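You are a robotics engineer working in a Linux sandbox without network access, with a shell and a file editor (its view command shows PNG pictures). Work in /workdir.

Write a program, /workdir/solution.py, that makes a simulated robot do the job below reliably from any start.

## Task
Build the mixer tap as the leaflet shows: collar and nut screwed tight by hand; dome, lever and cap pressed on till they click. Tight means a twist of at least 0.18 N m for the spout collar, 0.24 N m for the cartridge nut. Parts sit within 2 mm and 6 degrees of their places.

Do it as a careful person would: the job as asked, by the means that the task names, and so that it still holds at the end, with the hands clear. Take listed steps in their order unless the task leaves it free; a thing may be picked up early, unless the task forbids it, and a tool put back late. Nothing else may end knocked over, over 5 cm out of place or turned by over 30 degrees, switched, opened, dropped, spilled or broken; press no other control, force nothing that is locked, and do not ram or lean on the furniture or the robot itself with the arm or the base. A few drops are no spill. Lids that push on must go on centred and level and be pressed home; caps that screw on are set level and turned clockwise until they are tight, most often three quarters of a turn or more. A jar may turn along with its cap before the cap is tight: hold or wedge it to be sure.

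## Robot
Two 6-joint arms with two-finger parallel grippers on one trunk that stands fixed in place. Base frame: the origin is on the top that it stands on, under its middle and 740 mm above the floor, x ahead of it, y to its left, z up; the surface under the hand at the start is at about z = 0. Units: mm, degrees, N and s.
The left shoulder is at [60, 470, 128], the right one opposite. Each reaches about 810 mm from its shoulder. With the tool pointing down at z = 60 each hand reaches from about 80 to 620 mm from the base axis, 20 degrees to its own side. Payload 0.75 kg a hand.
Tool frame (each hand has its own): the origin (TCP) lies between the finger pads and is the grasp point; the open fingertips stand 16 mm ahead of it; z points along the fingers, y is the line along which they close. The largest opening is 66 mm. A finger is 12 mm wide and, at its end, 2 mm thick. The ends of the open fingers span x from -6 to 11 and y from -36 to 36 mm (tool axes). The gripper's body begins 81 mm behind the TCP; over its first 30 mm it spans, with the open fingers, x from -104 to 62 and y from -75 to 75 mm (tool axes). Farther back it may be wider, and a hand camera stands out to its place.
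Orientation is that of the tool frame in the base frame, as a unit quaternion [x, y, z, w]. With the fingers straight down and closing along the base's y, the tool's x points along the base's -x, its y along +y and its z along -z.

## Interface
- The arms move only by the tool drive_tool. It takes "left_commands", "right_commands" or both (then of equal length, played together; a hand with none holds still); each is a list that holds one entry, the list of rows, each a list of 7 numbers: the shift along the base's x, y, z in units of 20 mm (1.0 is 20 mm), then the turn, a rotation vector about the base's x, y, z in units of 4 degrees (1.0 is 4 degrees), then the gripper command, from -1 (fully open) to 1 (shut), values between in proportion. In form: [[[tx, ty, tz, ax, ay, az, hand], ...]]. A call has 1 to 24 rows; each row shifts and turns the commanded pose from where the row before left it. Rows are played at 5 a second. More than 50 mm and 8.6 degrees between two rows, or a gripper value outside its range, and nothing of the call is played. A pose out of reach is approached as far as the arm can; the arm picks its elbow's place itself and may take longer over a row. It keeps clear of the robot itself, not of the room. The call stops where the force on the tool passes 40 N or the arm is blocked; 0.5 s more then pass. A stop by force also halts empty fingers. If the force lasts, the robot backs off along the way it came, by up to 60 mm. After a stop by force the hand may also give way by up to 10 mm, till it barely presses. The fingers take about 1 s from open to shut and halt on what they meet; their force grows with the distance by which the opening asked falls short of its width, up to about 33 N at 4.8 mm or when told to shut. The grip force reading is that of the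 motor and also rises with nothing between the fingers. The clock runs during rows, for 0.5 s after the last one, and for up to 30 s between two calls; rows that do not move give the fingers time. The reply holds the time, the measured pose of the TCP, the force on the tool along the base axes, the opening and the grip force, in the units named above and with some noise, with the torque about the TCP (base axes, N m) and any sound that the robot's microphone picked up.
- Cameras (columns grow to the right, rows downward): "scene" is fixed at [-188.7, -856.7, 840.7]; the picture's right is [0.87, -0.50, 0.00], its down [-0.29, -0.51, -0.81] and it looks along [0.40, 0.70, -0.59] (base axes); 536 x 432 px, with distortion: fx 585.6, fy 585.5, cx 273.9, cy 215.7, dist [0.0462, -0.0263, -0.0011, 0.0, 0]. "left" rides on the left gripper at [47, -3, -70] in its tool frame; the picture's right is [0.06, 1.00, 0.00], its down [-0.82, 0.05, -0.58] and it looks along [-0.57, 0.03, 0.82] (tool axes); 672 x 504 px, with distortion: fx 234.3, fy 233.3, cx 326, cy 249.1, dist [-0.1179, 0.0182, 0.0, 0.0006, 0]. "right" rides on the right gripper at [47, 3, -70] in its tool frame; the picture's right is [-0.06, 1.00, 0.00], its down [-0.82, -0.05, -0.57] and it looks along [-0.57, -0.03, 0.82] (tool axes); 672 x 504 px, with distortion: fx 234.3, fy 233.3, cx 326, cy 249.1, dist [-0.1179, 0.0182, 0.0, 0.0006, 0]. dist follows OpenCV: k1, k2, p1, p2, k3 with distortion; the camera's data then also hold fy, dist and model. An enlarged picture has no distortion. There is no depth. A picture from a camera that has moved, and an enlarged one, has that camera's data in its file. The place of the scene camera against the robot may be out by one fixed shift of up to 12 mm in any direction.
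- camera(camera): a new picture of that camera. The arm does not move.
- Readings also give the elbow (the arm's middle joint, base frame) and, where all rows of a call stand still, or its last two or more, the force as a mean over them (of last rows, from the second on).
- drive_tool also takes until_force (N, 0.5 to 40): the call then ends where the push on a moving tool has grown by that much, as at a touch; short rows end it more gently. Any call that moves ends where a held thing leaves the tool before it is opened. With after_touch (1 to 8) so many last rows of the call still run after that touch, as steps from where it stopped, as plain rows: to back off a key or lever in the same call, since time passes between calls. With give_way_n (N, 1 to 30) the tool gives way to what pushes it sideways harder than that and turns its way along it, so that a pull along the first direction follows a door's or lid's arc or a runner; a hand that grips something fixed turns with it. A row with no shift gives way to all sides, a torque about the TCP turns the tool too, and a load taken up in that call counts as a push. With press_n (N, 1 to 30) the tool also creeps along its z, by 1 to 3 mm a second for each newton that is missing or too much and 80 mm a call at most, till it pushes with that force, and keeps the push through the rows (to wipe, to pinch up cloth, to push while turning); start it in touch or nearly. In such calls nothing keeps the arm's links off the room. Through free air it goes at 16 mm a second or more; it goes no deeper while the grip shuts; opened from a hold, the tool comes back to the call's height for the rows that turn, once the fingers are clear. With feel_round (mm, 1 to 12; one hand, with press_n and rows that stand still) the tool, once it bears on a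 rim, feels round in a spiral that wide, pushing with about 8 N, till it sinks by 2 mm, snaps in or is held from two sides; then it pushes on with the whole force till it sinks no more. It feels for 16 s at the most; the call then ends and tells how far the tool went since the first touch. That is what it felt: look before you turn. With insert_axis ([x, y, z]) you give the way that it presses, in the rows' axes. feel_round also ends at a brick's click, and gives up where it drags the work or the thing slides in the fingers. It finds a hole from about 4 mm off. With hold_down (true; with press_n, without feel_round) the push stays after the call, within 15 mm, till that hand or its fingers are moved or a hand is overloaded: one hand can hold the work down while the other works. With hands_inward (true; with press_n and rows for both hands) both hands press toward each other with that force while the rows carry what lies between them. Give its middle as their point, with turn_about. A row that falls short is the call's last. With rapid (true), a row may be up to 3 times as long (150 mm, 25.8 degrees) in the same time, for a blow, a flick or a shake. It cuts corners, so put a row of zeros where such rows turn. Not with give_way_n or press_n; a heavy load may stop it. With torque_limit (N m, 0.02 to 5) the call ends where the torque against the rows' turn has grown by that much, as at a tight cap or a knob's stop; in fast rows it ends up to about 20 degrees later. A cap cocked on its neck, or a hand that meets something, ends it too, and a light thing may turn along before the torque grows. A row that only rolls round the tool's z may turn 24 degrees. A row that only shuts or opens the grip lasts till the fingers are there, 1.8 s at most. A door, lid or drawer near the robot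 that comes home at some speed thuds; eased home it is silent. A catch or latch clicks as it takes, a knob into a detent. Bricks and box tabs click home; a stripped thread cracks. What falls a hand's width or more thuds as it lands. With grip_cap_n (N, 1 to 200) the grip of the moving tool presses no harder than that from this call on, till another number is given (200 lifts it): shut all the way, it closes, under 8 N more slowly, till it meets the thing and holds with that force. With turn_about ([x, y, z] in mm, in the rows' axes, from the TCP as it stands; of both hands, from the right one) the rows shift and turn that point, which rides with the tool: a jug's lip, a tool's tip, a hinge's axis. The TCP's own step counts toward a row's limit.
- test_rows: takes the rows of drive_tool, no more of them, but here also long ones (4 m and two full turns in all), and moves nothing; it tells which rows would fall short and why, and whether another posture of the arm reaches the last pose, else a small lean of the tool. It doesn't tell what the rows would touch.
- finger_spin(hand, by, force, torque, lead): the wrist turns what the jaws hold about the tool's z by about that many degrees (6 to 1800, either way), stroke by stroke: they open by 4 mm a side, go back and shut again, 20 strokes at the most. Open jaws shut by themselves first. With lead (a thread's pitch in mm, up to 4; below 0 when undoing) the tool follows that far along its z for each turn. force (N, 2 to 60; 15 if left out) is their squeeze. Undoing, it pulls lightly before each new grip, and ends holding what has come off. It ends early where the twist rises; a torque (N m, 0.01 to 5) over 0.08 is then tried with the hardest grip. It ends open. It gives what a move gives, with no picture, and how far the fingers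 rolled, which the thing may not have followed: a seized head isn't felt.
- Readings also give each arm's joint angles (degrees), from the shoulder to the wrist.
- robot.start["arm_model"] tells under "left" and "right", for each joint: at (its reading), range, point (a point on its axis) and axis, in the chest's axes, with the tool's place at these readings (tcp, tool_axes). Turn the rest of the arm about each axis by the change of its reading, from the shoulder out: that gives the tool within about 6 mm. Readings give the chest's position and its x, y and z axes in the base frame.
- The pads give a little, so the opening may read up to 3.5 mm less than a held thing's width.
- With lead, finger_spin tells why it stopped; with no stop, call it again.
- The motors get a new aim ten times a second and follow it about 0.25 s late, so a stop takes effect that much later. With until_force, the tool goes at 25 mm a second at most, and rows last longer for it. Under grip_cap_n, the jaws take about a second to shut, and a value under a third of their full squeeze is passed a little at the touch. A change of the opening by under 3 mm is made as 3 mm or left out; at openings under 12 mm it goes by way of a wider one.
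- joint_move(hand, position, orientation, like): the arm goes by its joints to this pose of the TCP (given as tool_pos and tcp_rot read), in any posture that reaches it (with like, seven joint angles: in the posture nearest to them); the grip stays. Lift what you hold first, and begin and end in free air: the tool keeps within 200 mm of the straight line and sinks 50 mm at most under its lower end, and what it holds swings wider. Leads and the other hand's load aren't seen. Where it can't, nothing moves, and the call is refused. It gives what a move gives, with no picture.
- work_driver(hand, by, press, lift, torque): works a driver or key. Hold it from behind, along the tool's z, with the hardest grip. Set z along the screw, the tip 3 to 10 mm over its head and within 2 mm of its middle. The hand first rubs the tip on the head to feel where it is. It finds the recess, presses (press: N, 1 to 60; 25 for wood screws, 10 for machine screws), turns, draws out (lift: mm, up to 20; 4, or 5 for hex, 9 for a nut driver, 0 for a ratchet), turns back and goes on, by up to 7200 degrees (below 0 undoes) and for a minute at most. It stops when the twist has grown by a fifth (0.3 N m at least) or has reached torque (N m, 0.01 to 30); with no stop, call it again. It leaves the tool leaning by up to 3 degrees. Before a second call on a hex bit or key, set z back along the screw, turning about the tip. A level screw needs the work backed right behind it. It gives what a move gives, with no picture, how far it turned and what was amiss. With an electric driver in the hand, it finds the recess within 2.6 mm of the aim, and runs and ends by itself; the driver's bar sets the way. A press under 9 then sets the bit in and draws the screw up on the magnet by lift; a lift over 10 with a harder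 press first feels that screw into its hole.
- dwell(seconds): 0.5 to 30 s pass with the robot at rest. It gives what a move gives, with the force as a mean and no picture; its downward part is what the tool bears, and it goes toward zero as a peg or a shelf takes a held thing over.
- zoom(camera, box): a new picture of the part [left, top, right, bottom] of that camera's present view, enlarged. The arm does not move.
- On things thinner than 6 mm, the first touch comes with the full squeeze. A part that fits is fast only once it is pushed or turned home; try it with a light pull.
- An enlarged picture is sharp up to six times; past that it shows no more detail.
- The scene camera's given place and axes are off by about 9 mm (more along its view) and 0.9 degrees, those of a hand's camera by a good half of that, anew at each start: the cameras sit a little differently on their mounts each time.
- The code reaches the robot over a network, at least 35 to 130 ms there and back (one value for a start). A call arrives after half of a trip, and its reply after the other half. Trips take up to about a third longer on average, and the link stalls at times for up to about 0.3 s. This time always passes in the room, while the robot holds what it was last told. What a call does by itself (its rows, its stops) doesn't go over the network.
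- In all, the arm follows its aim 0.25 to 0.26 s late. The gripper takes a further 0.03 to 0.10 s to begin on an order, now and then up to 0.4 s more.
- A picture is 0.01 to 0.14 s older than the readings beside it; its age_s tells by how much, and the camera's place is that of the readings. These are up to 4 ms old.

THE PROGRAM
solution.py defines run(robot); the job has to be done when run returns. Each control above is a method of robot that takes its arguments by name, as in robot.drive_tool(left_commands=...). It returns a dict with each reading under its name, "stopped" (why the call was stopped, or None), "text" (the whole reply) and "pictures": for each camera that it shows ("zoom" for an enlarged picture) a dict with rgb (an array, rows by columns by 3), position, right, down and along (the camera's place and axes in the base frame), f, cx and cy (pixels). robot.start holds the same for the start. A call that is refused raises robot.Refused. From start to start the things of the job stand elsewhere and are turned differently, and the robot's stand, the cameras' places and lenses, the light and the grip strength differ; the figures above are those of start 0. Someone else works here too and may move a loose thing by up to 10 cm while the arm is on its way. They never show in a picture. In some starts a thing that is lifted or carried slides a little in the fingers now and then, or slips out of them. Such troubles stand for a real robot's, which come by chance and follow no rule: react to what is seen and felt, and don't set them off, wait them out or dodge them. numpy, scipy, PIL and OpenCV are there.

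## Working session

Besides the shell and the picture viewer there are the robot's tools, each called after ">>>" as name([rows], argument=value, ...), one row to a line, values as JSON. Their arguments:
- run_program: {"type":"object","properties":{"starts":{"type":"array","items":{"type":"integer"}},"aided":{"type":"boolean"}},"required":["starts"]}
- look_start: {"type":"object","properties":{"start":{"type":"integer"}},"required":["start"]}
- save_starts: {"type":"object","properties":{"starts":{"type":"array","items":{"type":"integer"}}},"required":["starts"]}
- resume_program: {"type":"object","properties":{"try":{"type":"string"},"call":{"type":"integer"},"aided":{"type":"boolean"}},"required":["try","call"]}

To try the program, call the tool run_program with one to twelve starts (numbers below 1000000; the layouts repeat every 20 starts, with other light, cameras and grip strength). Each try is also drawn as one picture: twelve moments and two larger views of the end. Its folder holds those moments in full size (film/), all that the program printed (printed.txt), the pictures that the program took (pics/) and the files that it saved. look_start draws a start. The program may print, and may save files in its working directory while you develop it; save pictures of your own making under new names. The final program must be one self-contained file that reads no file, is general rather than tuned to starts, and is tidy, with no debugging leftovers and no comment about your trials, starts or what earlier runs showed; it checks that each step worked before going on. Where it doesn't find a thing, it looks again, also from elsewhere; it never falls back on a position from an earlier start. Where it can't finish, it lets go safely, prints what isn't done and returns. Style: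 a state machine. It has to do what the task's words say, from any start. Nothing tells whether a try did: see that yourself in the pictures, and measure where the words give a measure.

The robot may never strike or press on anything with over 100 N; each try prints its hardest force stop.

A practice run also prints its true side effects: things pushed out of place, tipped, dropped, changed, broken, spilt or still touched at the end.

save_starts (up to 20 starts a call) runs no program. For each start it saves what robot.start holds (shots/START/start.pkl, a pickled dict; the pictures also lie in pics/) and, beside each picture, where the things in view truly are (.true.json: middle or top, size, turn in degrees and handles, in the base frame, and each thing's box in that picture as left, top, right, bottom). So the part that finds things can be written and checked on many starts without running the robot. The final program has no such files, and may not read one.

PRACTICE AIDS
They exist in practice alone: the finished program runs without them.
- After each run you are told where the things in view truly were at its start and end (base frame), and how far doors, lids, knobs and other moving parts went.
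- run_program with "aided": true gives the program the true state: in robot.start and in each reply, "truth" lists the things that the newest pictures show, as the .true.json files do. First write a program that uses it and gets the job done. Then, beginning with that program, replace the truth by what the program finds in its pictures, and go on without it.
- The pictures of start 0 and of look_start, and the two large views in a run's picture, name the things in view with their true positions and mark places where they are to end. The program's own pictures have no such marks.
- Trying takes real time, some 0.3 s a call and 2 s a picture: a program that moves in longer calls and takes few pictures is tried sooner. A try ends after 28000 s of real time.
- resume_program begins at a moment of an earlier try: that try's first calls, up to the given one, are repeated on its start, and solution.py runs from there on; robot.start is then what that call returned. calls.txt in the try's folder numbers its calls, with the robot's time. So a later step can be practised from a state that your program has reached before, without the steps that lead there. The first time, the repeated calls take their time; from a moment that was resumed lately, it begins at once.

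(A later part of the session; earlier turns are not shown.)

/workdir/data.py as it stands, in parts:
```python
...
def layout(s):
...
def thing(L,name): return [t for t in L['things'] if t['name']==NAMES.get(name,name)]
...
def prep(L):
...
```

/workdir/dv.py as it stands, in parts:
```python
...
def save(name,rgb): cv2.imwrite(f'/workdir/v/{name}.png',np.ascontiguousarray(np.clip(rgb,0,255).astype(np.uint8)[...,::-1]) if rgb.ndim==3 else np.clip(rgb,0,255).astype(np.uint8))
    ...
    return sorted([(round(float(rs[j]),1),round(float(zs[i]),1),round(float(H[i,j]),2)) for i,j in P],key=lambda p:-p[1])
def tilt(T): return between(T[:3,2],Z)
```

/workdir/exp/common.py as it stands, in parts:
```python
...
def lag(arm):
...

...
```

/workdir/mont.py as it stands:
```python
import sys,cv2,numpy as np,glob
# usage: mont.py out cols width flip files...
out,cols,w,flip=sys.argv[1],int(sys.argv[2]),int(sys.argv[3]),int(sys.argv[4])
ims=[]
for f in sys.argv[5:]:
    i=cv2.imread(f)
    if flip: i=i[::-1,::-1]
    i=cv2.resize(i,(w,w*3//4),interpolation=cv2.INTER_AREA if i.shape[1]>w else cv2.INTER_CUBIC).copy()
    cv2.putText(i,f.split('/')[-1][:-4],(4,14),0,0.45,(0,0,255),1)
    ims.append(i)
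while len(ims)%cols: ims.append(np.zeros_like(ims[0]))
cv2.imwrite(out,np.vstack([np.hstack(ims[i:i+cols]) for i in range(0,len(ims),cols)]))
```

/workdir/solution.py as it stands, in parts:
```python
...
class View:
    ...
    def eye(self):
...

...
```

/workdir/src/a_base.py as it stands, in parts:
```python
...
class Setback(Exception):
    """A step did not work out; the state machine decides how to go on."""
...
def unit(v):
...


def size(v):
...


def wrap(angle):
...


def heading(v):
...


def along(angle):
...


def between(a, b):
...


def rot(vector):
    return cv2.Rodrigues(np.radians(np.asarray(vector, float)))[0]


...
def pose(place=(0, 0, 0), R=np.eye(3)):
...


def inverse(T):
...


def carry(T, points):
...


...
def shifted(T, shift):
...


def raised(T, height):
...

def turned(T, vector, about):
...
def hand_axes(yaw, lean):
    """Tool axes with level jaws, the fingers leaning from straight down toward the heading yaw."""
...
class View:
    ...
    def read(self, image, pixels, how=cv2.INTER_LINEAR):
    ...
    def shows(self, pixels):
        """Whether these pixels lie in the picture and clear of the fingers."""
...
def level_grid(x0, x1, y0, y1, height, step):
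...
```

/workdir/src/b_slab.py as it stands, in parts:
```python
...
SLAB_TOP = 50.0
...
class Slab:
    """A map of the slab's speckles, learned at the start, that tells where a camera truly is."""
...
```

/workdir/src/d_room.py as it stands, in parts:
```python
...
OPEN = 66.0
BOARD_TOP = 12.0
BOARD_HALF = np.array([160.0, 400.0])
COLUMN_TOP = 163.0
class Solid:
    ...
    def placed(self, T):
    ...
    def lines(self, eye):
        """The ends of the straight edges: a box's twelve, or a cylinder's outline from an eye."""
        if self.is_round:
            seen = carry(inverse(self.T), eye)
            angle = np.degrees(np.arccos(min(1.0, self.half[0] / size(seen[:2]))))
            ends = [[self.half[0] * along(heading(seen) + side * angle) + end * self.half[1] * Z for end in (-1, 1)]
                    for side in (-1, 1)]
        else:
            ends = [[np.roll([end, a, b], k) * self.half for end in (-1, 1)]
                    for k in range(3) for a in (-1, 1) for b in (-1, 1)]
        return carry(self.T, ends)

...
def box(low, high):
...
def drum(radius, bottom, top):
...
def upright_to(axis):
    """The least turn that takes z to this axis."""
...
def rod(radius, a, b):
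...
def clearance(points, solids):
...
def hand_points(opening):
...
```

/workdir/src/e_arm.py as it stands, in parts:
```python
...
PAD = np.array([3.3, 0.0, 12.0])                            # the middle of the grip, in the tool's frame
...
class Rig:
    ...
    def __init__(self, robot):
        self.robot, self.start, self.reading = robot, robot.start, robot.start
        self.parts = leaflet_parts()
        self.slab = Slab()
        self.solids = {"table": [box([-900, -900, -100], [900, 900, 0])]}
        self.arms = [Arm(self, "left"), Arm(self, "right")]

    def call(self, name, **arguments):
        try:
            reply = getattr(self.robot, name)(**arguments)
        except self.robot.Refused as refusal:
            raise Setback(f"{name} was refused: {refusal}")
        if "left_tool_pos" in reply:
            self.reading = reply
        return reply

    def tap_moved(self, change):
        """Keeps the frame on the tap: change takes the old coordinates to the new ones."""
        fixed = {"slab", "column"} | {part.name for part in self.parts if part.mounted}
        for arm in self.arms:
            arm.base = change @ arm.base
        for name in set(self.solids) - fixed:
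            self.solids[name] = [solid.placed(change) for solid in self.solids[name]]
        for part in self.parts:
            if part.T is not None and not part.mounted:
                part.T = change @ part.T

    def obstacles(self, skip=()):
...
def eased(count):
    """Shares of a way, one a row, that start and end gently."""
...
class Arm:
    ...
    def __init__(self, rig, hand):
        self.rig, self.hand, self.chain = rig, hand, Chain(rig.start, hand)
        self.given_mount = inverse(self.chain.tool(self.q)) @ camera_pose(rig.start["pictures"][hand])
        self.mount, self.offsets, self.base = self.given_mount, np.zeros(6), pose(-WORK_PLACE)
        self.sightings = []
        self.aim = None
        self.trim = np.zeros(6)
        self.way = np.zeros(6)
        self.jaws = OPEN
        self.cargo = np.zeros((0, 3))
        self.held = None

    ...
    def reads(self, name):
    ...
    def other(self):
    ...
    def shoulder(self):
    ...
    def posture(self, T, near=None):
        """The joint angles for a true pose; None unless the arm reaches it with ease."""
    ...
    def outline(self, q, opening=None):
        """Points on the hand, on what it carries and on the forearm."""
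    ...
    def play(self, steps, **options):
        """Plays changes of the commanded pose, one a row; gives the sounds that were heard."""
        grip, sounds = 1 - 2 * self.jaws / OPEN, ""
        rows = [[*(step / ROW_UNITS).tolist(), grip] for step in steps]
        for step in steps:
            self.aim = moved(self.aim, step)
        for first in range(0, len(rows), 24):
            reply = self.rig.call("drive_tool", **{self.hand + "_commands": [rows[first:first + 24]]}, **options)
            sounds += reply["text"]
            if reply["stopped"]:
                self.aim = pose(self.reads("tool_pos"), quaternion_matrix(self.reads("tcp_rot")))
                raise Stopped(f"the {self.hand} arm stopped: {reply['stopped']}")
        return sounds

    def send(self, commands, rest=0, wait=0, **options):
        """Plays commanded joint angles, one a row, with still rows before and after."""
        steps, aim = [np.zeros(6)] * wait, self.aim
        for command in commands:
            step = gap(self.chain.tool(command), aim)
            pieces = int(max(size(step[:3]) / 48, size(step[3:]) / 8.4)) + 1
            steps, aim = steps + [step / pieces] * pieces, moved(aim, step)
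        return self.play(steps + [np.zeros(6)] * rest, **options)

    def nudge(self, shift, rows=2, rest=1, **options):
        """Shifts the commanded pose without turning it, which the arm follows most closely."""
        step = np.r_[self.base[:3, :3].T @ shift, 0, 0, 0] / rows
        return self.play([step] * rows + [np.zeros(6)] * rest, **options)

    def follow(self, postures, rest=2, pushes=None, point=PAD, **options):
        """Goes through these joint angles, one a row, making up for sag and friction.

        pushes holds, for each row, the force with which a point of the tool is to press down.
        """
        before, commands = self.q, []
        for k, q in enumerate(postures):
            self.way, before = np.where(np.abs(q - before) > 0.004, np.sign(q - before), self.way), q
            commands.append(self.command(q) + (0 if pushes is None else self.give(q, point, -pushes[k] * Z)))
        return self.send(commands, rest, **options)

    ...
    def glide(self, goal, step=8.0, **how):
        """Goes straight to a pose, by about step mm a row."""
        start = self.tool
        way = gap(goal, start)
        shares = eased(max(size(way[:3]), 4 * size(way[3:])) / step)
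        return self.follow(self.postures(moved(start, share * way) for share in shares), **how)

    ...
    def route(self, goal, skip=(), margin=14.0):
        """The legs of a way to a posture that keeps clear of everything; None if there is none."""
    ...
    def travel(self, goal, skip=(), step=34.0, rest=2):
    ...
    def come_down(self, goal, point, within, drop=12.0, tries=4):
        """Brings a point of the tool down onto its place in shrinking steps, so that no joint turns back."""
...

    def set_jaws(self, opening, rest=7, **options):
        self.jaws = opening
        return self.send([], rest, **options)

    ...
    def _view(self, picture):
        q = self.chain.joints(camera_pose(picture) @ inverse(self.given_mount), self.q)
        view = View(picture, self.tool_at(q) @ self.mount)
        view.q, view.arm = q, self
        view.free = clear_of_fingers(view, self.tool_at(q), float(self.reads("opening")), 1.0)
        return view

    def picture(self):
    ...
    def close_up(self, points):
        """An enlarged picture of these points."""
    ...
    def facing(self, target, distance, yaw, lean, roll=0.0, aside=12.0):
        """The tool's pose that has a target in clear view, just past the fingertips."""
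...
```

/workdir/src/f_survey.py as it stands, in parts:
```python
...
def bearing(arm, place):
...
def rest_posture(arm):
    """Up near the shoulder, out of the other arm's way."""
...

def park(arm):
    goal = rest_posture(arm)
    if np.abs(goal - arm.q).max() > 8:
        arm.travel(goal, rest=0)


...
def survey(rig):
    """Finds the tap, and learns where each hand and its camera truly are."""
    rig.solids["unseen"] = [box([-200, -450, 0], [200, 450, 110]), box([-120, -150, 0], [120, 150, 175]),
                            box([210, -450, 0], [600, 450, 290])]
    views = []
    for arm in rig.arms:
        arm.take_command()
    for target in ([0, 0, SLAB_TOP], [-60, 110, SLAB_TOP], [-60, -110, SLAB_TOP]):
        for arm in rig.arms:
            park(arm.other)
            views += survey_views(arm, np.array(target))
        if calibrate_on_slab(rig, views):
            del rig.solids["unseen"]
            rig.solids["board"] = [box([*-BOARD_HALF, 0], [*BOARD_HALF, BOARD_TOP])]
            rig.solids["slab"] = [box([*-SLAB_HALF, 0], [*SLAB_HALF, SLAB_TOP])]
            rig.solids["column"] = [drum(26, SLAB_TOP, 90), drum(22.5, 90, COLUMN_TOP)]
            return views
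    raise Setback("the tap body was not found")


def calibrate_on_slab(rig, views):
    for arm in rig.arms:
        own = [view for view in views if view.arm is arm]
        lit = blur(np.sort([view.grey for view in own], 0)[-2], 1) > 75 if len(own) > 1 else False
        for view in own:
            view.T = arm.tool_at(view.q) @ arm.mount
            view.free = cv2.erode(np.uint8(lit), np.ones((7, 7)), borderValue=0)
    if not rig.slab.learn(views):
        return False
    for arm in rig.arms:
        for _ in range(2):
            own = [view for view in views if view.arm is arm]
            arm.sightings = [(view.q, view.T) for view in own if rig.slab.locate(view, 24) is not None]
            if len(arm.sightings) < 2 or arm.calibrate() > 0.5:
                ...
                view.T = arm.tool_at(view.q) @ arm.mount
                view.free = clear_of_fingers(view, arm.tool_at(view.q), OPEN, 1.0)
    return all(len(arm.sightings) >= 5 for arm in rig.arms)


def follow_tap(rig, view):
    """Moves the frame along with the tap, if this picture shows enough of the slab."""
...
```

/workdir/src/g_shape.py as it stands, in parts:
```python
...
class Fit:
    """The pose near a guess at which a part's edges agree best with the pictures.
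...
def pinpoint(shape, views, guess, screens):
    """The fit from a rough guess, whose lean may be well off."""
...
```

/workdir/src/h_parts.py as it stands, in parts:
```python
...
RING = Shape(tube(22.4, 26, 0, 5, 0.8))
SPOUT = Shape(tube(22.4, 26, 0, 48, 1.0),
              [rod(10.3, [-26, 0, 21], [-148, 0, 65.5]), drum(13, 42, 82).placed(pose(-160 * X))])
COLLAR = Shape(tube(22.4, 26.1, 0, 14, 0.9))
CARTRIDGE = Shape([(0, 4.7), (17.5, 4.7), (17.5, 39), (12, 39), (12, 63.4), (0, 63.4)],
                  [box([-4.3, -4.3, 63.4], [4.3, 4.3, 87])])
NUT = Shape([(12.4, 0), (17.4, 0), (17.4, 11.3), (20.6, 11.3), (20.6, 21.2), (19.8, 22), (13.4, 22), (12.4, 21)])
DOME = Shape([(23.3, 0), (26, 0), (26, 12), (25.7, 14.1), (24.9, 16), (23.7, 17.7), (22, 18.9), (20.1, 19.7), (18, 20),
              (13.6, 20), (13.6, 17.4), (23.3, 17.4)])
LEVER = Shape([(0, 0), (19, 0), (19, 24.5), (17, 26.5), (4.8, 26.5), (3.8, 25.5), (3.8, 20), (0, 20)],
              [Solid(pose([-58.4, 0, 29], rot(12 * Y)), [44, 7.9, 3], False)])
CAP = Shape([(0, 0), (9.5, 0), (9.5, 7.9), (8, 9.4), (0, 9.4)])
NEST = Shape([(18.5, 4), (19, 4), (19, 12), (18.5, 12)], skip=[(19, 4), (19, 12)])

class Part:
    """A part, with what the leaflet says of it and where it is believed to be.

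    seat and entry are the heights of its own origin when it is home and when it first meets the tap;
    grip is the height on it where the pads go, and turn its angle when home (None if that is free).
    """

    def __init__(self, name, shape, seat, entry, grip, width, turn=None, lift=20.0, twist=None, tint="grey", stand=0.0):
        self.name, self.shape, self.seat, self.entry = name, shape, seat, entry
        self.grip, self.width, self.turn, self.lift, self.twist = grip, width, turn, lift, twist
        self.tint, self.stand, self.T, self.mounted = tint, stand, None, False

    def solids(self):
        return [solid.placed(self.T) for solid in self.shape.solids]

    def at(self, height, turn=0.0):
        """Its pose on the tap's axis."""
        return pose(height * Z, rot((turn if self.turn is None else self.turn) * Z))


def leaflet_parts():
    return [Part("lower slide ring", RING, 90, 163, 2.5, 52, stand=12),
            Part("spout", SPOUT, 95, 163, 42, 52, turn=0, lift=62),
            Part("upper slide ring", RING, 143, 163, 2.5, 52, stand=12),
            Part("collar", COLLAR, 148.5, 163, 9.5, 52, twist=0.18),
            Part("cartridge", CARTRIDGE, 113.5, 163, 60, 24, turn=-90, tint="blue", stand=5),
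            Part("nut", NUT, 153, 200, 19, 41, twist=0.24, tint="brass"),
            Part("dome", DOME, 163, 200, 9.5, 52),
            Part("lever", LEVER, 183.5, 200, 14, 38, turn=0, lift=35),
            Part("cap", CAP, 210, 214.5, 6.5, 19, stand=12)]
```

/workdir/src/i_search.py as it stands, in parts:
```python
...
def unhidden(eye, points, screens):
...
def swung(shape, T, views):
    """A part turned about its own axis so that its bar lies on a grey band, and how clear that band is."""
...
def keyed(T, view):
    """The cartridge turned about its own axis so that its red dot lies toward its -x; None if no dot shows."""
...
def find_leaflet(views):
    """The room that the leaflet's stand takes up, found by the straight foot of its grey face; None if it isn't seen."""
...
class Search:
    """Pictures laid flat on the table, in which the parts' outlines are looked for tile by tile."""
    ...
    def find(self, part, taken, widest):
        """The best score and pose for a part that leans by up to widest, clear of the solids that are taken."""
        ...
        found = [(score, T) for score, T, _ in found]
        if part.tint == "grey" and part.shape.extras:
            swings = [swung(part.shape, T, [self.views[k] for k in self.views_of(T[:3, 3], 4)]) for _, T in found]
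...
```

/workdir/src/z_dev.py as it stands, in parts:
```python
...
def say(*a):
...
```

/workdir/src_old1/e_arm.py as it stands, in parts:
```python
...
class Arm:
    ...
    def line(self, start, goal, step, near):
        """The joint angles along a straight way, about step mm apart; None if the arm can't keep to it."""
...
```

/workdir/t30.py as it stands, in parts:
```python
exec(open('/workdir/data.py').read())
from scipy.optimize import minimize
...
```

```bash
cd /workdir && python - <<'EOF'
s=open('src/d_room.py').read()
s=s.replace('''"""The ends of the straight edges: a box's twelve, or a cylinder's outline from an eye."""''','''"""The ends of the edges: a box's twelve, or a cylinder's sides from an eye and chords of its top."""''')
s=s.replace('''                    for side in (-1, 1)]
        else:''','''                    for side in (-1, 1)]
            ends += [[self.half[0] * along(a + b) + self.half[1] * Z for b in (0, 18)] for a in range(0, 360, 18)]
        else:''')
open('src/d_room.py','w').write(s)
s=open('src/h_parts.py').read()
s=s.replace('''[rod(10.3, [-26, 0, 21], [-148, 0, 65.5]), drum(13, 42, 82).placed(pose(-160 * X))])''','''[rod(10.6, [-26, 0, 21.1], [-154, 0, 67]), drum(13.5, 46, 79.5).placed(pose(-159.7 * X)),
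               drum(10.5, 79.5, 83.5).placed(pose(-159.7 * X))])''')
open('src/h_parts.py','w').write(s)
EOF
export OMP_NUM_THREADS=1 OPENBLAS_NUM_THREADS=1; python t28.py | grep -o "spout[^|]*"
```

```text
spout 0.25 swing -0.7 fit 0.56 -0.5 tilt 0.4 d 1.8 
spout 0.24 swing 0.0 fit 0.54 -0.9 tilt 0.6 d 2.6 
spout 0.26 swing -2.1 fit 0.56 -0.4 tilt 0.4 d 1.6 
spout 0.26 swing 0.0 fit 0.59 -0.4 tilt 0.2 d 1.2 
spout 0.25 swing -0.4 fit 0.43 -2.0 tilt 0.9 d 3.4 
spout 0.26 swing 0.0 fit 0.56 -0.9 tilt 0.3 d 2.1 
spout 0.25 swing -2.1 fit 0.55 -1.0 tilt 0.7 d 2.3 
```

```bash
cd /workdir
cat > t31.py <<'EOF'
exec(open('/workdir/data.py').read())
for s in map(int,sys.argv[1:]):
    L=layout(s); V=prep(L); t=time.time(); S=Search(L['over'],box([*-BOARD_HALF, 0], [*BOARD_HALF, BOARD_TOP]),L['fixed']+[L['leaflet']])
    if s in (0,3): save(f'cov{s}',cv2.resize(np.uint8(np.clip((S.worths>0.3).sum(0)*60,0,255))[::-1,::-1],None,fx=1,fy=1))
    out={}; P=leaflet_parts(); taken=list(L['fixed']); line=[]
    for k in (4,5,8,1,0,2,6,3,7):
        p=P[k]; sc,T=S.find(p,taken,100 if p.tint=='blue' else 25); p.T=T; taken+=p.solids()
        ts=thing(L,p.name); t_=min(ts,key=lambda t:size(carry(T,p.shape.middle)-t['c'])); d=size(carry(T,p.shape.middle)-t_['c'])
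        out[p.name]=(sc,T); line.append(f"{p.name.split()[0][:4]} {sc:.2f} d{d:.0f}"+('!!' if d>7 else ''))
    print(s,'|'.join(line),flush=True)
EOF
export OMP_NUM_THREADS=1 OPENBLAS_NUM_THREADS=1; (python t31.py 0 1 2 3 4 5 6 7 8 9 > /tmp/a.txt 2>&1 &) ; python t31.py 10 11 12 13 14 15 16 17 18 19 > /tmp/b.txt 2>&1; sleep 20; cat /tmp/a.txt /tmp/b.txt; python mont.py v/m.png 2 720 0 v/cov0.png v/cov3.png
```

```text
0 cart 0.54 d2|nut 0.46 d1|cap 0.78 d3|spou 0.71 d3|lowe 0.97 d2|uppe 0.83 d124!!|dome 0.77 d1|coll 0.84 d123!!|leve 0.71 d2
1 cart 0.43 d3|nut 0.52 d1|cap 0.82 d3|spou 0.72 d4|lowe 0.90 d2|uppe 0.77 d7!!|dome 0.82 d1|coll 0.76 d1|leve 0.69 d2
2 cart 0.39 d3|nut 0.56 d1|cap 0.86 d3|spou 0.77 d3|lowe 0.91 d1|uppe 0.75 d7!!|dome 0.89 d1|coll 0.65 d1|leve 0.78 d1
3 cart 0.40 d3|nut 0.49 d1|cap 0.88 d3|spou 0.69 d3|lowe 0.87 d2|uppe 0.81 d123!!|dome 0.72 d1|coll 0.79 d124!!|leve 0.78 d2
4 cart 0.38 d3|nut 0.46 d1|cap 0.82 d3|spou 0.65 d4|lowe 0.82 d1|uppe 0.76 d1|dome 0.64 d1|coll 0.65 d5|leve 0.65 d2
5 cart 0.33 d4|nut 0.54 d1|cap 0.86 d3|spou 0.78 d2|lowe 1.04 d1|uppe 0.87 d1|dome 0.73 d1|coll 0.70 d1|leve 0.85 d1
6 cart 0.38 d3|nut 0.49 d0|cap 0.80 d3|spou 0.68 d3|lowe 0.83 d2|uppe 0.72 d1|dome 0.66 d1|coll 0.65 d3|leve 0.62 d2
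7 cart 0.31 d3|nut 0.57 d0|cap 0.87 d3|spou 0.77 d4|lowe 0.98 d1|uppe 0.89 d171!!|dome 0.64 d3|coll 0.69 d172!!|leve 0.79 d2
8 cart 0.41 d3|nut 0.49 d1|cap 0.83 d3|spou 0.75 d3|lowe 0.95 d2|uppe 0.87 d203!!|dome 0.77 d1|coll 0.82 d202!!|leve 0.77 d2
9 cart 0.46 d2|nut 0.55 d1|cap 0.87 d3|spou 0.84 d3|lowe 0.95 d2|uppe 0.87 d1|dome 0.75 d1|coll 0.68 d3|leve 0.78 d1
10 cart 0.40 d3|nut 0.50 d1|cap 0.77 d3|spou 0.70 d3|lowe 0.87 d2|uppe 0.80 d168!!|dome 0.64 d1|coll 0.80 d168!!|leve 0.62 d1
11 cart 0.47 d1|nut 0.61 d1|cap 0.82 d3|spou 0.78 d3|lowe 1.00 d1|uppe 0.88 d3|dome 0.75 d1|coll 0.88 d1|leve 0.58 d13!!
12 cart 0.44 d3|nut 0.56 d1|cap 0.83 d3|spou 0.74 d3|lowe 0.91 d1|uppe 0.77 d1|dome 0.67 d5|coll 0.46 d1|leve 0.75 d2
13 cart 0.44 d3|nut 0.57 d1|cap 0.80 d3|spou 0.65 d3|lowe 0.87 d1|uppe 0.75 d7!!|dome 0.76 d1|coll 0.70 d2|leve 0.66 d2
14 cart 0.41 d3|nut 0.51 d0|cap 0.81 d3|spou 0.69 d3|lowe 0.86 d2|uppe 0.74 d7!!|dome 0.69 d0|coll 0.74 d1|leve 0.65 d2
15 cart 0.49 d3|nut 0.59 d2|cap 0.86 d3|spou 0.74 d3|lowe 0.93 d1|uppe 0.81 d1|dome 0.73 d1|coll 0.74 d1|leve 0.74 d2
16 cart 0.46 d4|nut 0.54 d1|cap 0.88 d3|spou 0.79 d3|lowe 0.90 d2|uppe 0.80 d1|dome 0.79 d1|coll 0.69 d1|leve 0.82 d1
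17 cart 0.31 d5|nut 0.63 d1|cap 0.89 d3|spou 0.84 d3|lowe 1.01 d1|uppe 0.89 d1|dome 0.76 d1|coll 0.84 d5|leve 0.85 d2
18 cart 0.44 d2|nut 0.56 d2|cap 0.82 d3|spou 0.73 d3|lowe 0.91 d2|uppe 0.78 d1|dome 0.76 d1|coll 0.66 d0|leve 0.70 d2
19 cart 0.42 d3|nut 0.53 d1|cap 0.79 d3|spou 0.60 d3|lowe 0.89 d2|uppe 0.78 d1|dome 0.77 d1|coll 0.79 d1|leve 0.63 d2
```

View /workdir/v/m.png

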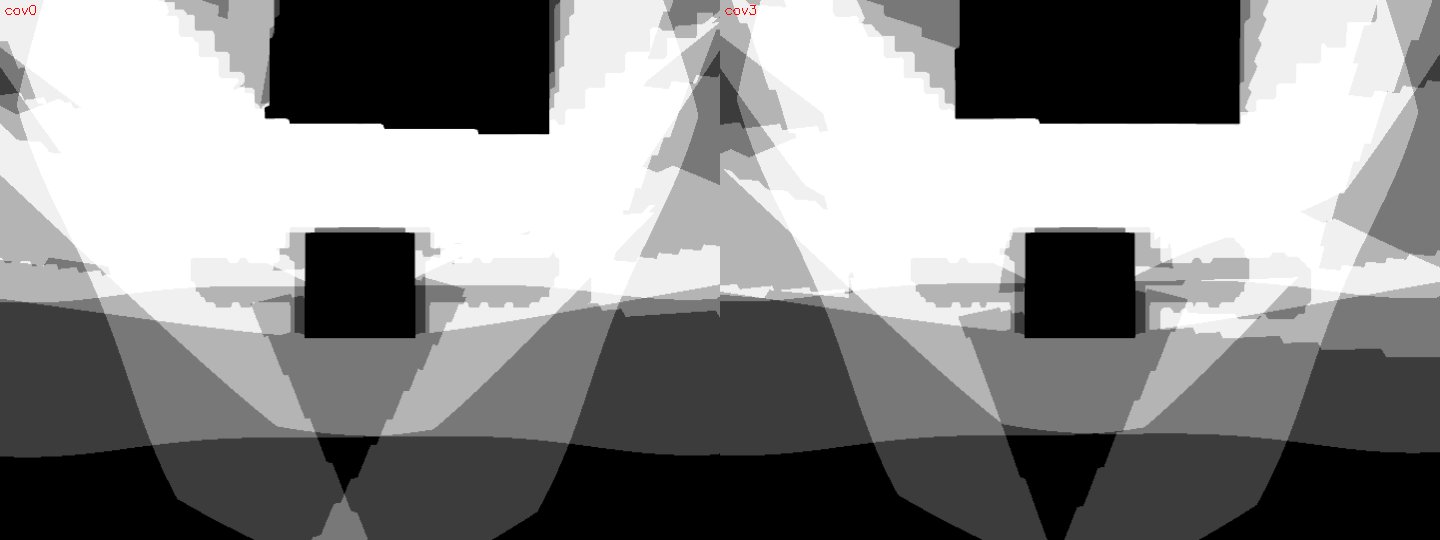

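```bash
cd /workdir && cp -r src src_old2 && python - <<'EOF'
s=open('src/h_parts.py').read()
a=s.index("class Part:")
s=s[:a]+'''class Part:
    """A part, with what the leaflet says of it and where it is believed to be.

    heights are those of its own origin on the tap's axis: clear of the tap, where it meets the
    close fit, where it rests by its own weight, and when it is home. grip is the height on it where
    the pads go, turn its angle when home (None if that is free), lift the way up off its holder,
    and stand the height of that holder.
    """

    def __init__(self, name, shape, heights, grip, width, turn=None, lift=20.0, stand=0.0, tint="grey",
                 twist=None, tip_gap=None):
        self.name, self.shape, self.grip, self.width = name, shape, grip, width
        self.clear, self.entry, self.rest, self.seat = heights
        self.turn, self.lift, self.stand, self.tint = turn, lift, stand, tint
        self.twist, self.tip_gap = twist, tip_gap
        self.T, self.mounted, self.done = None, False, False

    @property
    def has_bar(self):
        return self.shape in (SPOUT, LEVER)

    @property
    def opening(self):
        """How far the jaws open to pass round it."""
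        return min(OPEN, self.width + 16)

    def solids(self, T=None):
        return [solid.placed(self.T if T is None else T) for solid in self.shape.solids]

    def at(self, height, turn=None):
        """Its pose on the tap's axis."""
        return pose(height * Z, rot(((self.turn or 0.0) if turn is None else turn) * Z))


def leaflet_parts():
    """The parts in the leaflet's order; twist is the torque asked of a thread, tip_gap the opening to press with."""
    return [Part("lower slide ring", RING, (163, 163, 90, 90), 2.5, 52, stand=12),
            Part("spout", SPOUT, (163, 163, 95, 95), 42, 52, turn=0, lift=62),
            Part("upper slide ring", RING, (163, 163, 143, 143), 2.5, 52, stand=12),
            Part("collar", COLLAR, (163, 163, 152.7, 148.5), 9.5, 52, twist=0.18),
            Part("cartridge", CARTRIDGE, (163, 159, 118, 113.5), 60, 24, turn=-90, stand=5, tint="blue"),
            Part("nut", NUT, (200.5, 177, 157, 153), 19, 41, tint="brass", twist=0.24),
            Part("dome", DOME, (200.5, 175, 164.5, 163), 9.5, 52, tip_gap=29),
            Part("lever", LEVER, (200.5, 200.5, 185, 183.5), 14, 38, turn=0, lift=35, tip_gap=12),
            Part("cap", CAP, (214.5, 214.5, 211.7, 210), 6.5, 19, stand=12, tip_gap=4)]
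'''
open('src/h_parts.py','w').write(s)

s=open('src/i_search.py').read()
s=s.replace('''        if part.tint == "grey" and part.shape.extras:''','''        if part.has_bar:''')
s+='''

OVERVIEW = [(160, 110, -25, 32), (120, 260, 0, 22), (-100, 230, 0, 8), (20, 290, -70, 5), (-130, 200, -90, 5)]
LEAST_SCORES = {CARTRIDGE: 0.2, NUT: 0.33, CAP: 0.5, SPOUT: 0.3, RING: 0.5, DOME: 0.45, COLLAR: 0.35, LEVER: 0.3}


def overview(rig, swing):
    """Pictures of the whole table from above things that may be anywhere; swing turns the viewpoints."""
    rig.solids["unseen"] = [box([-260, -480, 0], [190, 480, 110])]
    if "leaflet" not in rig.solids:
        rig.solids["unseen"].append(box([190, -480, 0], [600, 480, 290]))
    views = []
    try:
        for arm in sorted(rig.arms, key=is_parked):
            side = np.sign(arm.shoulder[1])
            park(arm.other)
            for x, y, yaw, lean in OVERVIEW:
                for distance in (320, 360):
                    T = arm.facing(np.array([x, side * y, BOARD_TOP]), distance, side * (yaw + swing), lean, aside=5)
                    q = arm.posture(T)
                    if q is not None and arm.route(q) is not None:
                        arm.travel(q, rest=4)
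                        views.append(arm.picture())
                        break
    finally:
        del rig.solids["unseen"]
    return views


def find_parts(rig, views, widest):
    """Looks for the leaflet's stand, the cartridge's nest and every loose part that leans by up to widest."""
    leaflet = find_leaflet(views)
    if leaflet is not None:
        rig.solids["leaflet"] = [leaflet]
    if "leaflet" not in rig.solids:
        raise Setback("the leaflet's stand was not found")
    taken = rig.tap_solids()
    search = Search(views, rig.solids["board"][0], taken + rig.solids["leaflet"])
    for shape, least in LEAST_SCORES.items():
        for part in rig.parts:
            if part.shape is shape and not part.mounted:
                score, T = search.find(part, taken, max(widest, 100 * (shape is CARTRIDGE)))
                rig.note(part, T if score > least else None)
                taken = taken + rig.solids[part.name]
    if "nest" not in rig.solids:
        score, T = search.find(Part("nest", NEST, (0, 0, 0, 0), 0, 0, tint="wood"), taken, 0)
        nested = [part.T for part in rig.parts if part.shape is CARTRIDGE and part.T is not None and tilt(part.T) < 7]
        for T in [T] if score > 0.4 else nested:
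            rig.solids["nest"] = [box([-26, -26, 0], [26, 26, 24]).placed(pose(T[:3, 3] * [1, 1, 0]))]
'''
open('src/i_search.py','w').write(s)

s=open('src/a_base.py').read()
s=s.replace('''def rot(vector):''','''def tilt(T):
    return between(T[:3, 2], Z)


def rot(vector):''')
open('src/a_base.py','w').write(s)

s=open('src/e_arm.py').read()
s=s.replace('''        self.slab = Slab()
''','''        self.slab = Slab()
        self.snaps = 0
''')
s=s.replace('''            self.reading = reply
        return reply
''','''            self.reading = reply
        self.snaps += "snap" in reply["text"]
        return reply

    def note(self, part, T):
        """Records where a part is, or with None that this isn't known."""
        part.T = T
        self.solids[part.name] = [] if T is None else part.solids()

    def tap_solids(self):
        names = ["slab", "column"] + [part.name for part in self.parts if part.mounted]
        return [solid for name in names for solid in self.solids[name]]
''')
s=s.replace('''        """Plays changes of the commanded pose, one a row; gives the sounds that were heard."""
        grip, sounds = 1 - 2 * self.jaws / OPEN, ""''','''        """Plays changes of the commanded pose, one a row."""
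        grip = 1 - 2 * self.jaws / OPEN''')
s=s.replace('''            sounds += reply["text"]
''','').replace('''        return sounds
''','')
for f in ('self.play(steps +','self.play([step]','self.send(commands, rest','self.follow(self.postures(moved','self.send([], rest'):
    s=s.replace('return '+f,f)
s=s.replace("        self.sightings = []\n","        self.sightings, self.white = [], 0.0\n")
s=s.replace("        view.q, view.arm = q, self\n","        view.q, view.arm, view.screens = q, self, self.other.solids()\n")
s=s.replace("def set_jaws(self, opening, rest=7, **options):","def set_jaws(self, opening, rest=2):").replace("self.send([], rest, **options)","self.send([], rest)")
open('src/e_arm.py','w').write(s)

s=open('src/f_survey.py').read()
s=s.replace('''def park(arm):
    goal = rest_posture(arm)
    if np.abs(goal - arm.q).max() > 8:
        arm.travel(goal, rest=0)''','''def is_parked(arm):
    return np.abs(rest_posture(arm) - arm.q).max() < 8


def park(arm):
    if not is_parked(arm):
        arm.travel(rest_posture(arm), rest=0)''')
s=s.replace('''OPEN, 1.0)
    return all(''','''OPEN, 1.0)
        tones = np.vstack([view.read(view.tones, pixels)[view.shows(pixels)]
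                           for view in own for pixels in [view.pixels(rig.slab.grid[8:-8:4, 8:-8:4])]])
        arm.white = float(np.median(tones[:, 0] - tones[:, 2]))
    return all(''')
s=s.replace('''COLUMN_TOP)]
            return views''','''COLUMN_TOP)]
            return''')
open('src/f_survey.py','w').write(s)
EOF
cat > src/j_handle.py <<'EOF'


# ---------------------------------------------------------------- choosing grasps and viewpoints

SETTING_LEANS = range(15, 56, 5)
ANY_LEANS = range(-135, 136, 10)


def hand_yaw(T):
    return wrap(heading(T[:3, 1]) - 90)


def grasp_pose(T, height, yaw, lean):
    """The tool's pose that holds a part's round wall at a height, with the fingers leaning from its axis."""
    R = upright_to(T[:3, 2]) @ hand_axes(yaw, lean)
    return pose(carry(T, height * Z) - R @ PAD, R)


def approach_height(part, T, tool):
    """How far above a grasp the fingers are clear of the part's body."""
    return carry(T, part.shape.hull)[:, 2].max() - carry(tool, PAD)[2] + 18


def strain(arm, T):
    """How awkward a pose of the tool is; infinite if the arm can't take it."""
    q = arm.posture(T)
    if q is None:
        return np.inf
    stretch = arm.chain.stretch(arm.chain.tool(q))
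    return (q[3] / 60) ** 2 + (max(0, 50 - q[4]) / 20) ** 2 + (max(0, stretch - 540) / 30) ** 2


def crowding(T, opening, solids, least):
    """The cost of the hand's being near things; infinite if it is nearer than least."""
    room = clearance(carry(T, hand_points(opening)), solids)
    return (max(0, least + 5 - room) / 4) ** 2 if room > least else np.inf


def grasps(rig, part, T, leans):
    """The ways to take a part that lies at T, as cost, arm and tool's pose, the cheapest first."""
    around = rig.obstacles([part.name, "board", "table"])
    ground, own = rig.solids["board"] + rig.solids["table"], part.solids(T)
    heights = [part.grip + rise for rise in (0, 1.7, 3.4, 5.1) if part.grip + rise < part.shape.high + 3]
    found = []
    for lean in leans:
        for yaw in heading(T[:3, 2]) + np.arange(0, 360, 15):
            tools = (grasp_pose(T, height, yaw, lean) for height in heights)
            tool = next((tool for tool in tools if tool[2, 2] < -0.5
                         and clearance(carry(tool, hand_points(part.opening)), ground) > 1), None)
            if tool is None:
                continue
            above = approach_height(part, T, tool)
            cost = (between(tool[:3, 2], -Z) / 35) ** 2 + (between(tool[:3, 1], Z) - 90) ** 2 / 400
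            cost += (carry(inverse(T) @ tool, PAD)[2] - part.grip) / 4
            cost += max(crowding(raised(tool, share * above), part.opening, around + own, 1) for share in (0, 0.5, 1))
            for arm in rig.arms if cost < np.inf else ():
                if strain(arm, raised(tool, max(above, part.lift) + 15)) < np.inf:
                    found.append((cost + strain(arm, tool), arm, tool))
    return sorted((one for one in found if one[0] < np.inf), key=lambda one: one[0])


def setting_turn(arm, part, held):
    """The cost and the best angle for setting on the tap a part that is held so in the tool."""
    rig = arm.rig
    solids = (rig.solids["slab"] + rig.solids["leaflet"] + [drum(min(18, part.width / 2 - 6), SLAB_TOP, COLUMN_TOP)]
              + [solid for other in rig.parts if other.mounted for solid in other.solids()[1:]])
    inward = bearing(arm, np.zeros(3)) - hand_yaw(inverse(held))
    turns = [] if part.has_bar else list(inward + np.arange(-45, 46, 15))
    options = []
    for turn in turns + [part.turn] * (part.turn is not None):
        tools = [part.at(height, turn) @ inverse(held) for height in (part.clear + 22, part.seat)]
        cost = sum(strain(arm, tool) + crowding(tool, part.width, solids, 0.5) for tool in tools) / 2
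        amiss = 0 if part.turn is None else abs(wrap(turn - part.turn))
        options.append((cost + (amiss > 1) + amiss / 120, turn))
    return min(options)


def plan_grasp(rig, part, T):
    """The arm and the tool's pose to take a part with, so that it can go straight on the tap; else None."""
    least, best = np.inf, None
    for cost, arm, tool in grasps(rig, part, T, SETTING_LEANS):
        if cost < least:
            cost += setting_turn(arm, part, inverse(tool) @ T)[0]
            if cost < least:
                least, best = cost, (arm, tool)
    return best


def resting_places(rig, arm, part, T):
    """Free places on the board for a part that lay at T, in which it lies handily for this arm."""
    axis, solids, places = T[:3, 2], rig.obstacles([part.name, "board", "table"]), []
    R = T[:3, :3] if part.shape.extras else np.eye(3)
    if tilt(T) > 45:
        R = rot((90 - tilt(T)) * unit(np.cross(Z, axis))) @ T[:3, :3]
    for spot in level_grid(-120, 120, -340, 340, BOARD_TOP, 40).reshape(-1, 3):
        handy = -heading(R[:, 0]) if part.has_bar else bearing(arm, spot) + 180 - heading(axis)
        for off in (0, -25, 25, -50, 50, -75, 75):
            place = pose(spot, rot((handy + off) * Z) @ R)
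            place = raised(place, BOARD_TOP - carry(place, part.shape.skin)[:, 2].min())
            points = carry(place, part.shape.skin)
            if clearance(points, solids) > 25 and (np.abs(points[:, :2]) < BOARD_HALF - 10).all():
                places.append((abs(off) / 50 + abs(size((spot - arm.shoulder)[:2]) - 420) / 60, place))
    return [place for _, place in sorted(places, key=lambda one: one[0])]


def reached_places(arm, part, held, places):
    """Those of these places at which the arm can set down a part that it holds so."""
    solids = arm.rig.obstacles([part.name])
    for place in places:
        tool = place @ inverse(held)
        if (crowding(tool, part.opening, solids, 1) + crowding(raised(tool, 30), part.opening, solids, 14) < np.inf
                and strain(arm, tool) + strain(arm, raised(tool, 40)) < 8):
            yield place


def plan_shift(rig, part):
    """The arm and the tool's pose to take a part with, so that it can be laid down more handily; else None."""
    places = {arm: resting_places(rig, arm, part, part.T)[:120] for arm in rig.arms}
    for _, arm, tool in grasps(rig, part, part.T, ANY_LEANS)[:25]:
        if next(reached_places(arm, part, inverse(tool) @ part.T, places[arm]), None) is not None:
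            return arm, tool
    return None


def viewpoint(arm, target, distance, lean=20, yaw=0):
    """A posture from which this hand's camera has the target in clear view; None if there is none."""
    solids, options = arm.rig.obstacles() + arm.other.solids(), []
    for leaning in (10, 20, 30, 40, 50):
        for aside in (0, -30, 30, -60, 60):
            for farther in (0, 50, 100):
                T = arm.facing(target, distance + farther, bearing(arm, target) + aside, leaning)
                q = arm.posture(T)
                if q is not None and clearance(arm.outline(q), solids) > 20:
                    hidden = not unhidden((T @ arm.mount)[:3, 3], target, [s for s in solids if s.distance(target) > 8])
                    options.append((strain(arm, T) / 3 + abs(leaning - lean) / 15 + abs(aside - yaw) / 30
                                    + farther / 40 + 5 * hidden, q))
                    break
    return next((q for _, q in sorted(options, key=lambda option: option[0])[:6] if arm.route(q) is not None), None)


# ---------------------------------------------------------------- looking closely at a part

GOOD_FIT = 0.42


def close_views(arm, part, T, margin):
    """An enlarged picture of a part's body, and a whole one if it has a bar."""
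    corners = margin * np.vstack([np.eye(3), -np.eye(3)])
    body = part.shape.turned if part.has_bar else part.shape
    frame = (carry(T, body.skin)[::3, None] + corners).reshape(-1, 3)
    return [arm.close_up(frame)] + ([arm.picture()] if part.has_bar else [])


def refit(part, views, T, screens=()):
    """The fit of a part that should be very near T."""
    return Fit(part.shape, views, T, (1.5, 1.5, 1.5, 3, 3, 2), screens)


def fit_anew(part, views, T, screens=()):
    """The fit of a part that is only roughly at T."""
    fit = pinpoint(part.shape, views[:1], T, screens)
    if part.has_bar:
        return Fit(part.shape, views, swung(part.shape, fit.T, views[1:])[1], (0.7, 0.7, 0.7, 1.5, 1.5, 3), screens)
    return fit
EOF
cat > src/l_screw.py <<'EOF'


# ---------------------------------------------------------------- turning and pressing parts on the tap

STROKE_LEAN = 22.0
PITCH = 1.5
FINGERTIP = np.array([8.0, 0.0, 17.0])


def holds(arm, part):
    """Whether the shut jaws stand as wide as this part."""
    return arm.jaws == 0 and abs(arm.reads("opening") - part.width + 1.2) < 3.5


def withdraw(arm):
    """Draws the hand back along its fingers, or upward, till it is clear of everything."""
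    start, solids, points = arm.tool, arm.rig.obstacles(), hand_points(arm.jaws)
    for way in (unit(Z - start[:3, 2]), -start[:3, 2], Z):
        poses = [shifted(start, back * way) for back in range(10, 121, 10)]
        rooms = [clearance(carry(T, points), solids) for T in poses]
        count = next((k + 1 for k, room in enumerate(rooms) if room > 16), len(rooms))
        if all(arm.posture(T) is not None for T in poses[:count]):
            arm.glide(poses[count - 1], 10, rest=3)
            return
    arm.nudge(-40 * start[:3, 2], rows=5, rest=3)


class Winder:
    """Turns a part that sits on the tap about the tap's axis, stroke by stroke."""

    def __init__(self, arm, part):
        self.arm, self.part, self.height = arm, part, part.T[2, 3]
        self.ahead = bearing(arm, np.zeros(3))
        self.half = next((half for half in range(58, 10, -4)
                          if all(arm.posture(raised(self.hold(side * half), 5)) is not None for side in (-1, 1))), 10)
        self.bias = np.zeros(3)

    def hold(self, swing):
        """The tool's pose on the part, swung aside from the line from the shoulder."""
        return grasp_pose(self.part.at(self.height), self.part.grip, self.ahead + swing, STROKE_LEAN)

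    @property
    def swing(self):
        return wrap(hand_yaw(self.arm.tool) - self.ahead)

    def reach(self):
        """Brings the open hand down round the part."""
        arm, tool = self.arm, self.hold(0)
        if size(carry(arm.tool, PAD) - carry(tool, PAD)) < 8:
            arm.set_jaws(self.part.opening)
            arm.glide(self.hold(self.swing), 10, rest=0)
            return
        park(arm.other)
        arm.jaws = self.part.opening
        arm.travel(arm.posture(raised(tool, approach_height(self.part, self.part.T, tool) + 5)), rest=3)
        follow_tap(arm.rig, arm.picture())
        arm.glide(tool, 6, rest=0)

    def regrip(self, swing):
        """Opens, swings round and closes squarely, since a grip off the middle drags the tap along."""
        arm, start = self.arm, self.swing
        arm.jaws, arm.trim = self.part.opening, np.zeros(6)
        swings = start + (swing - start) * eased(abs(swing - start) / 9.2)
        arm.follow(arm.postures(shifted(self.hold(angle), self.bias) for angle in swings), rest=1, wait=1)
        self.bias += 0.7 * (carry(self.hold(swing), PAD) - carry(arm.tool, PAD))
        follow_tap(arm.rig, arm.picture())
        for _ in range(3):
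            miss = carry(self.hold(swing), PAD) - carry(arm.tool, PAD)
            say('   regrip', round(swing), miss, 'bias', self.bias, 'home', arm.rig.solids['board'][0].T[:2, 3])
            if size(miss[:2]) < 1.5 and abs(miss[2]) < 2.0:
                break
            arm.nudge(miss)
        arm.set_jaws(0)
        say('   closed', carry(arm.tool, PAD), arm.reads('contact_force'), arm.reads('opening'))
        if not holds(arm, self.part):
            raise Setback(f"the {self.part.name} is not between the fingers")

    def turn(self, angle, push=0.0, **options):
        """Turns the hand as it stands; tells whether it got all the way."""
        arm, start = self.arm, self.arm.tool
        postures = arm.postures(turned(start, share * angle * Z, np.zeros(3)) for share in eased(abs(angle) / 9.2))
        try:
            arm.follow(postures, 0, [push] * len(postures), **options)
        except Stopped:
            return False
        finally:
            self.part.T = pose(R=rot(wrap(hand_yaw(arm.tool) - hand_yaw(start)) * Z)) @ self.part.T
            say('   turned', round(wrap(hand_yaw(arm.tool) - hand_yaw(start)), 1), carry(arm.tool, PAD), 'F', arm.reads('contact_force'), 'M', arm.reads('wrist_torque'))
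        return True

    def is_tight(self):
        """Turns on by small steps while bearing down on the tap, and feels whether the twist builds up."""
        if self.swing < 40 - self.half:
            self.regrip(20.0)
        arm, start, twists, enough = self.arm, self.arm.tool, [], self.part.twist + 0.15
        for step in range(1, 18):
            arm.follow(arm.postures([turned(start, -2 * step * Z, np.zeros(3))]), 1, [min(8, 2 * step)])
            twists.append(float(arm.reads("wrist_torque")[2]))
            say('   tighten', step, round(wrap(hand_yaw(arm.tool) - hand_yaw(start)), 1), 'F', arm.reads('contact_force'), 'M', arm.reads('wrist_torque'), 'J6', round(lag(arm)[5], 2))
            if step > 1 and min(twists[-2:]) > enough or step > 6 and max(twists[-3:]) < 0.16:
                break
        arm.follow([arm.q], rest=1)
        return min(twists[-2:]) > enough - 0.03

    def screw(self):
        """Runs the part down its thread till it is tight."""
        part = self.part
        for _ in range(int(2 * 360 * (part.rest - part.seat) / PITCH / (2 * self.half))):
            self.regrip(self.half)
            tight = not self.turn(-2 * self.half, torque_limit=0.28) and self.is_tight()
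            self.height = part.T[2, 3] = max(part.seat, self.height - (self.half - self.swing) / 360 * PITCH)
            if tight:
                return
        raise Setback(f"the {part.name} does not get tight")

    def key(self):
        """Turns the cartridge to its angle, and there to and fro till its pins drop into their holes."""
        arm, part = self.arm, self.part
        for _ in range(4):
            amiss = wrap(part.turn - heading(part.T[:3, 0]))
            stroke = np.clip(amiss, -2 * self.half, 2 * self.half)
            self.regrip(-stroke / 2)
            top = carry(arm.tool, PAD)[2]
            self.turn(stroke, torque_limit=0.28)
            if stroke == amiss:
                break
        for angle in (0, 6, -12, 18, -24, 30, -36):
            self.turn(angle, 6.0, torque_limit=0.2)
            if top - carry(arm.tool, PAD)[2] > 0.6 * (part.rest - part.seat):
                arm.follow([arm.q], rest=1)
                part.T = part.at(part.seat)
                return
        raise Setback("the cartridge's pins do not find their holes")


def press_home(arm, part):
    """Presses on a part's top with the fingertips, harder and harder, till it clicks."""
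    rig, R = arm.rig, hand_axes(bearing(arm, np.zeros(3)), 25)
    touching = pose((part.rest + part.shape.high) * Z - R @ FINGERTIP, R)
    arm.jaws = part.tip_gap
    arm.travel(arm.posture(raised(touching, 20)), rest=0)
    arm.come_down(raised(touching, 1.5), FINGERTIP, (1.2, 1.0))
    q, snaps, forces = arm.posture(raised(touching, -1), arm.q), rig.snaps, [0, 10, 16, 22, 27, 32, 37, 42]
    try:
        for force, harder in zip(forces, forces[1:]):
            arm.follow([q] * 3, 1, np.linspace(force, harder, 4)[1:], FINGERTIP)
            say('   thumb', harder, carry(arm.tool, FINGERTIP), 'F', arm.reads('contact_force'), arm.reads('opening'))
            if rig.snaps > snaps:
                break
        arm.follow([q] * 3, 0, np.linspace(harder, 0, 4)[1:], FINGERTIP)
    except Stopped:
        pass
    arm.glide(raised(touching, 25), 6, rest=0)
EOF
```

```text
(no output)
```

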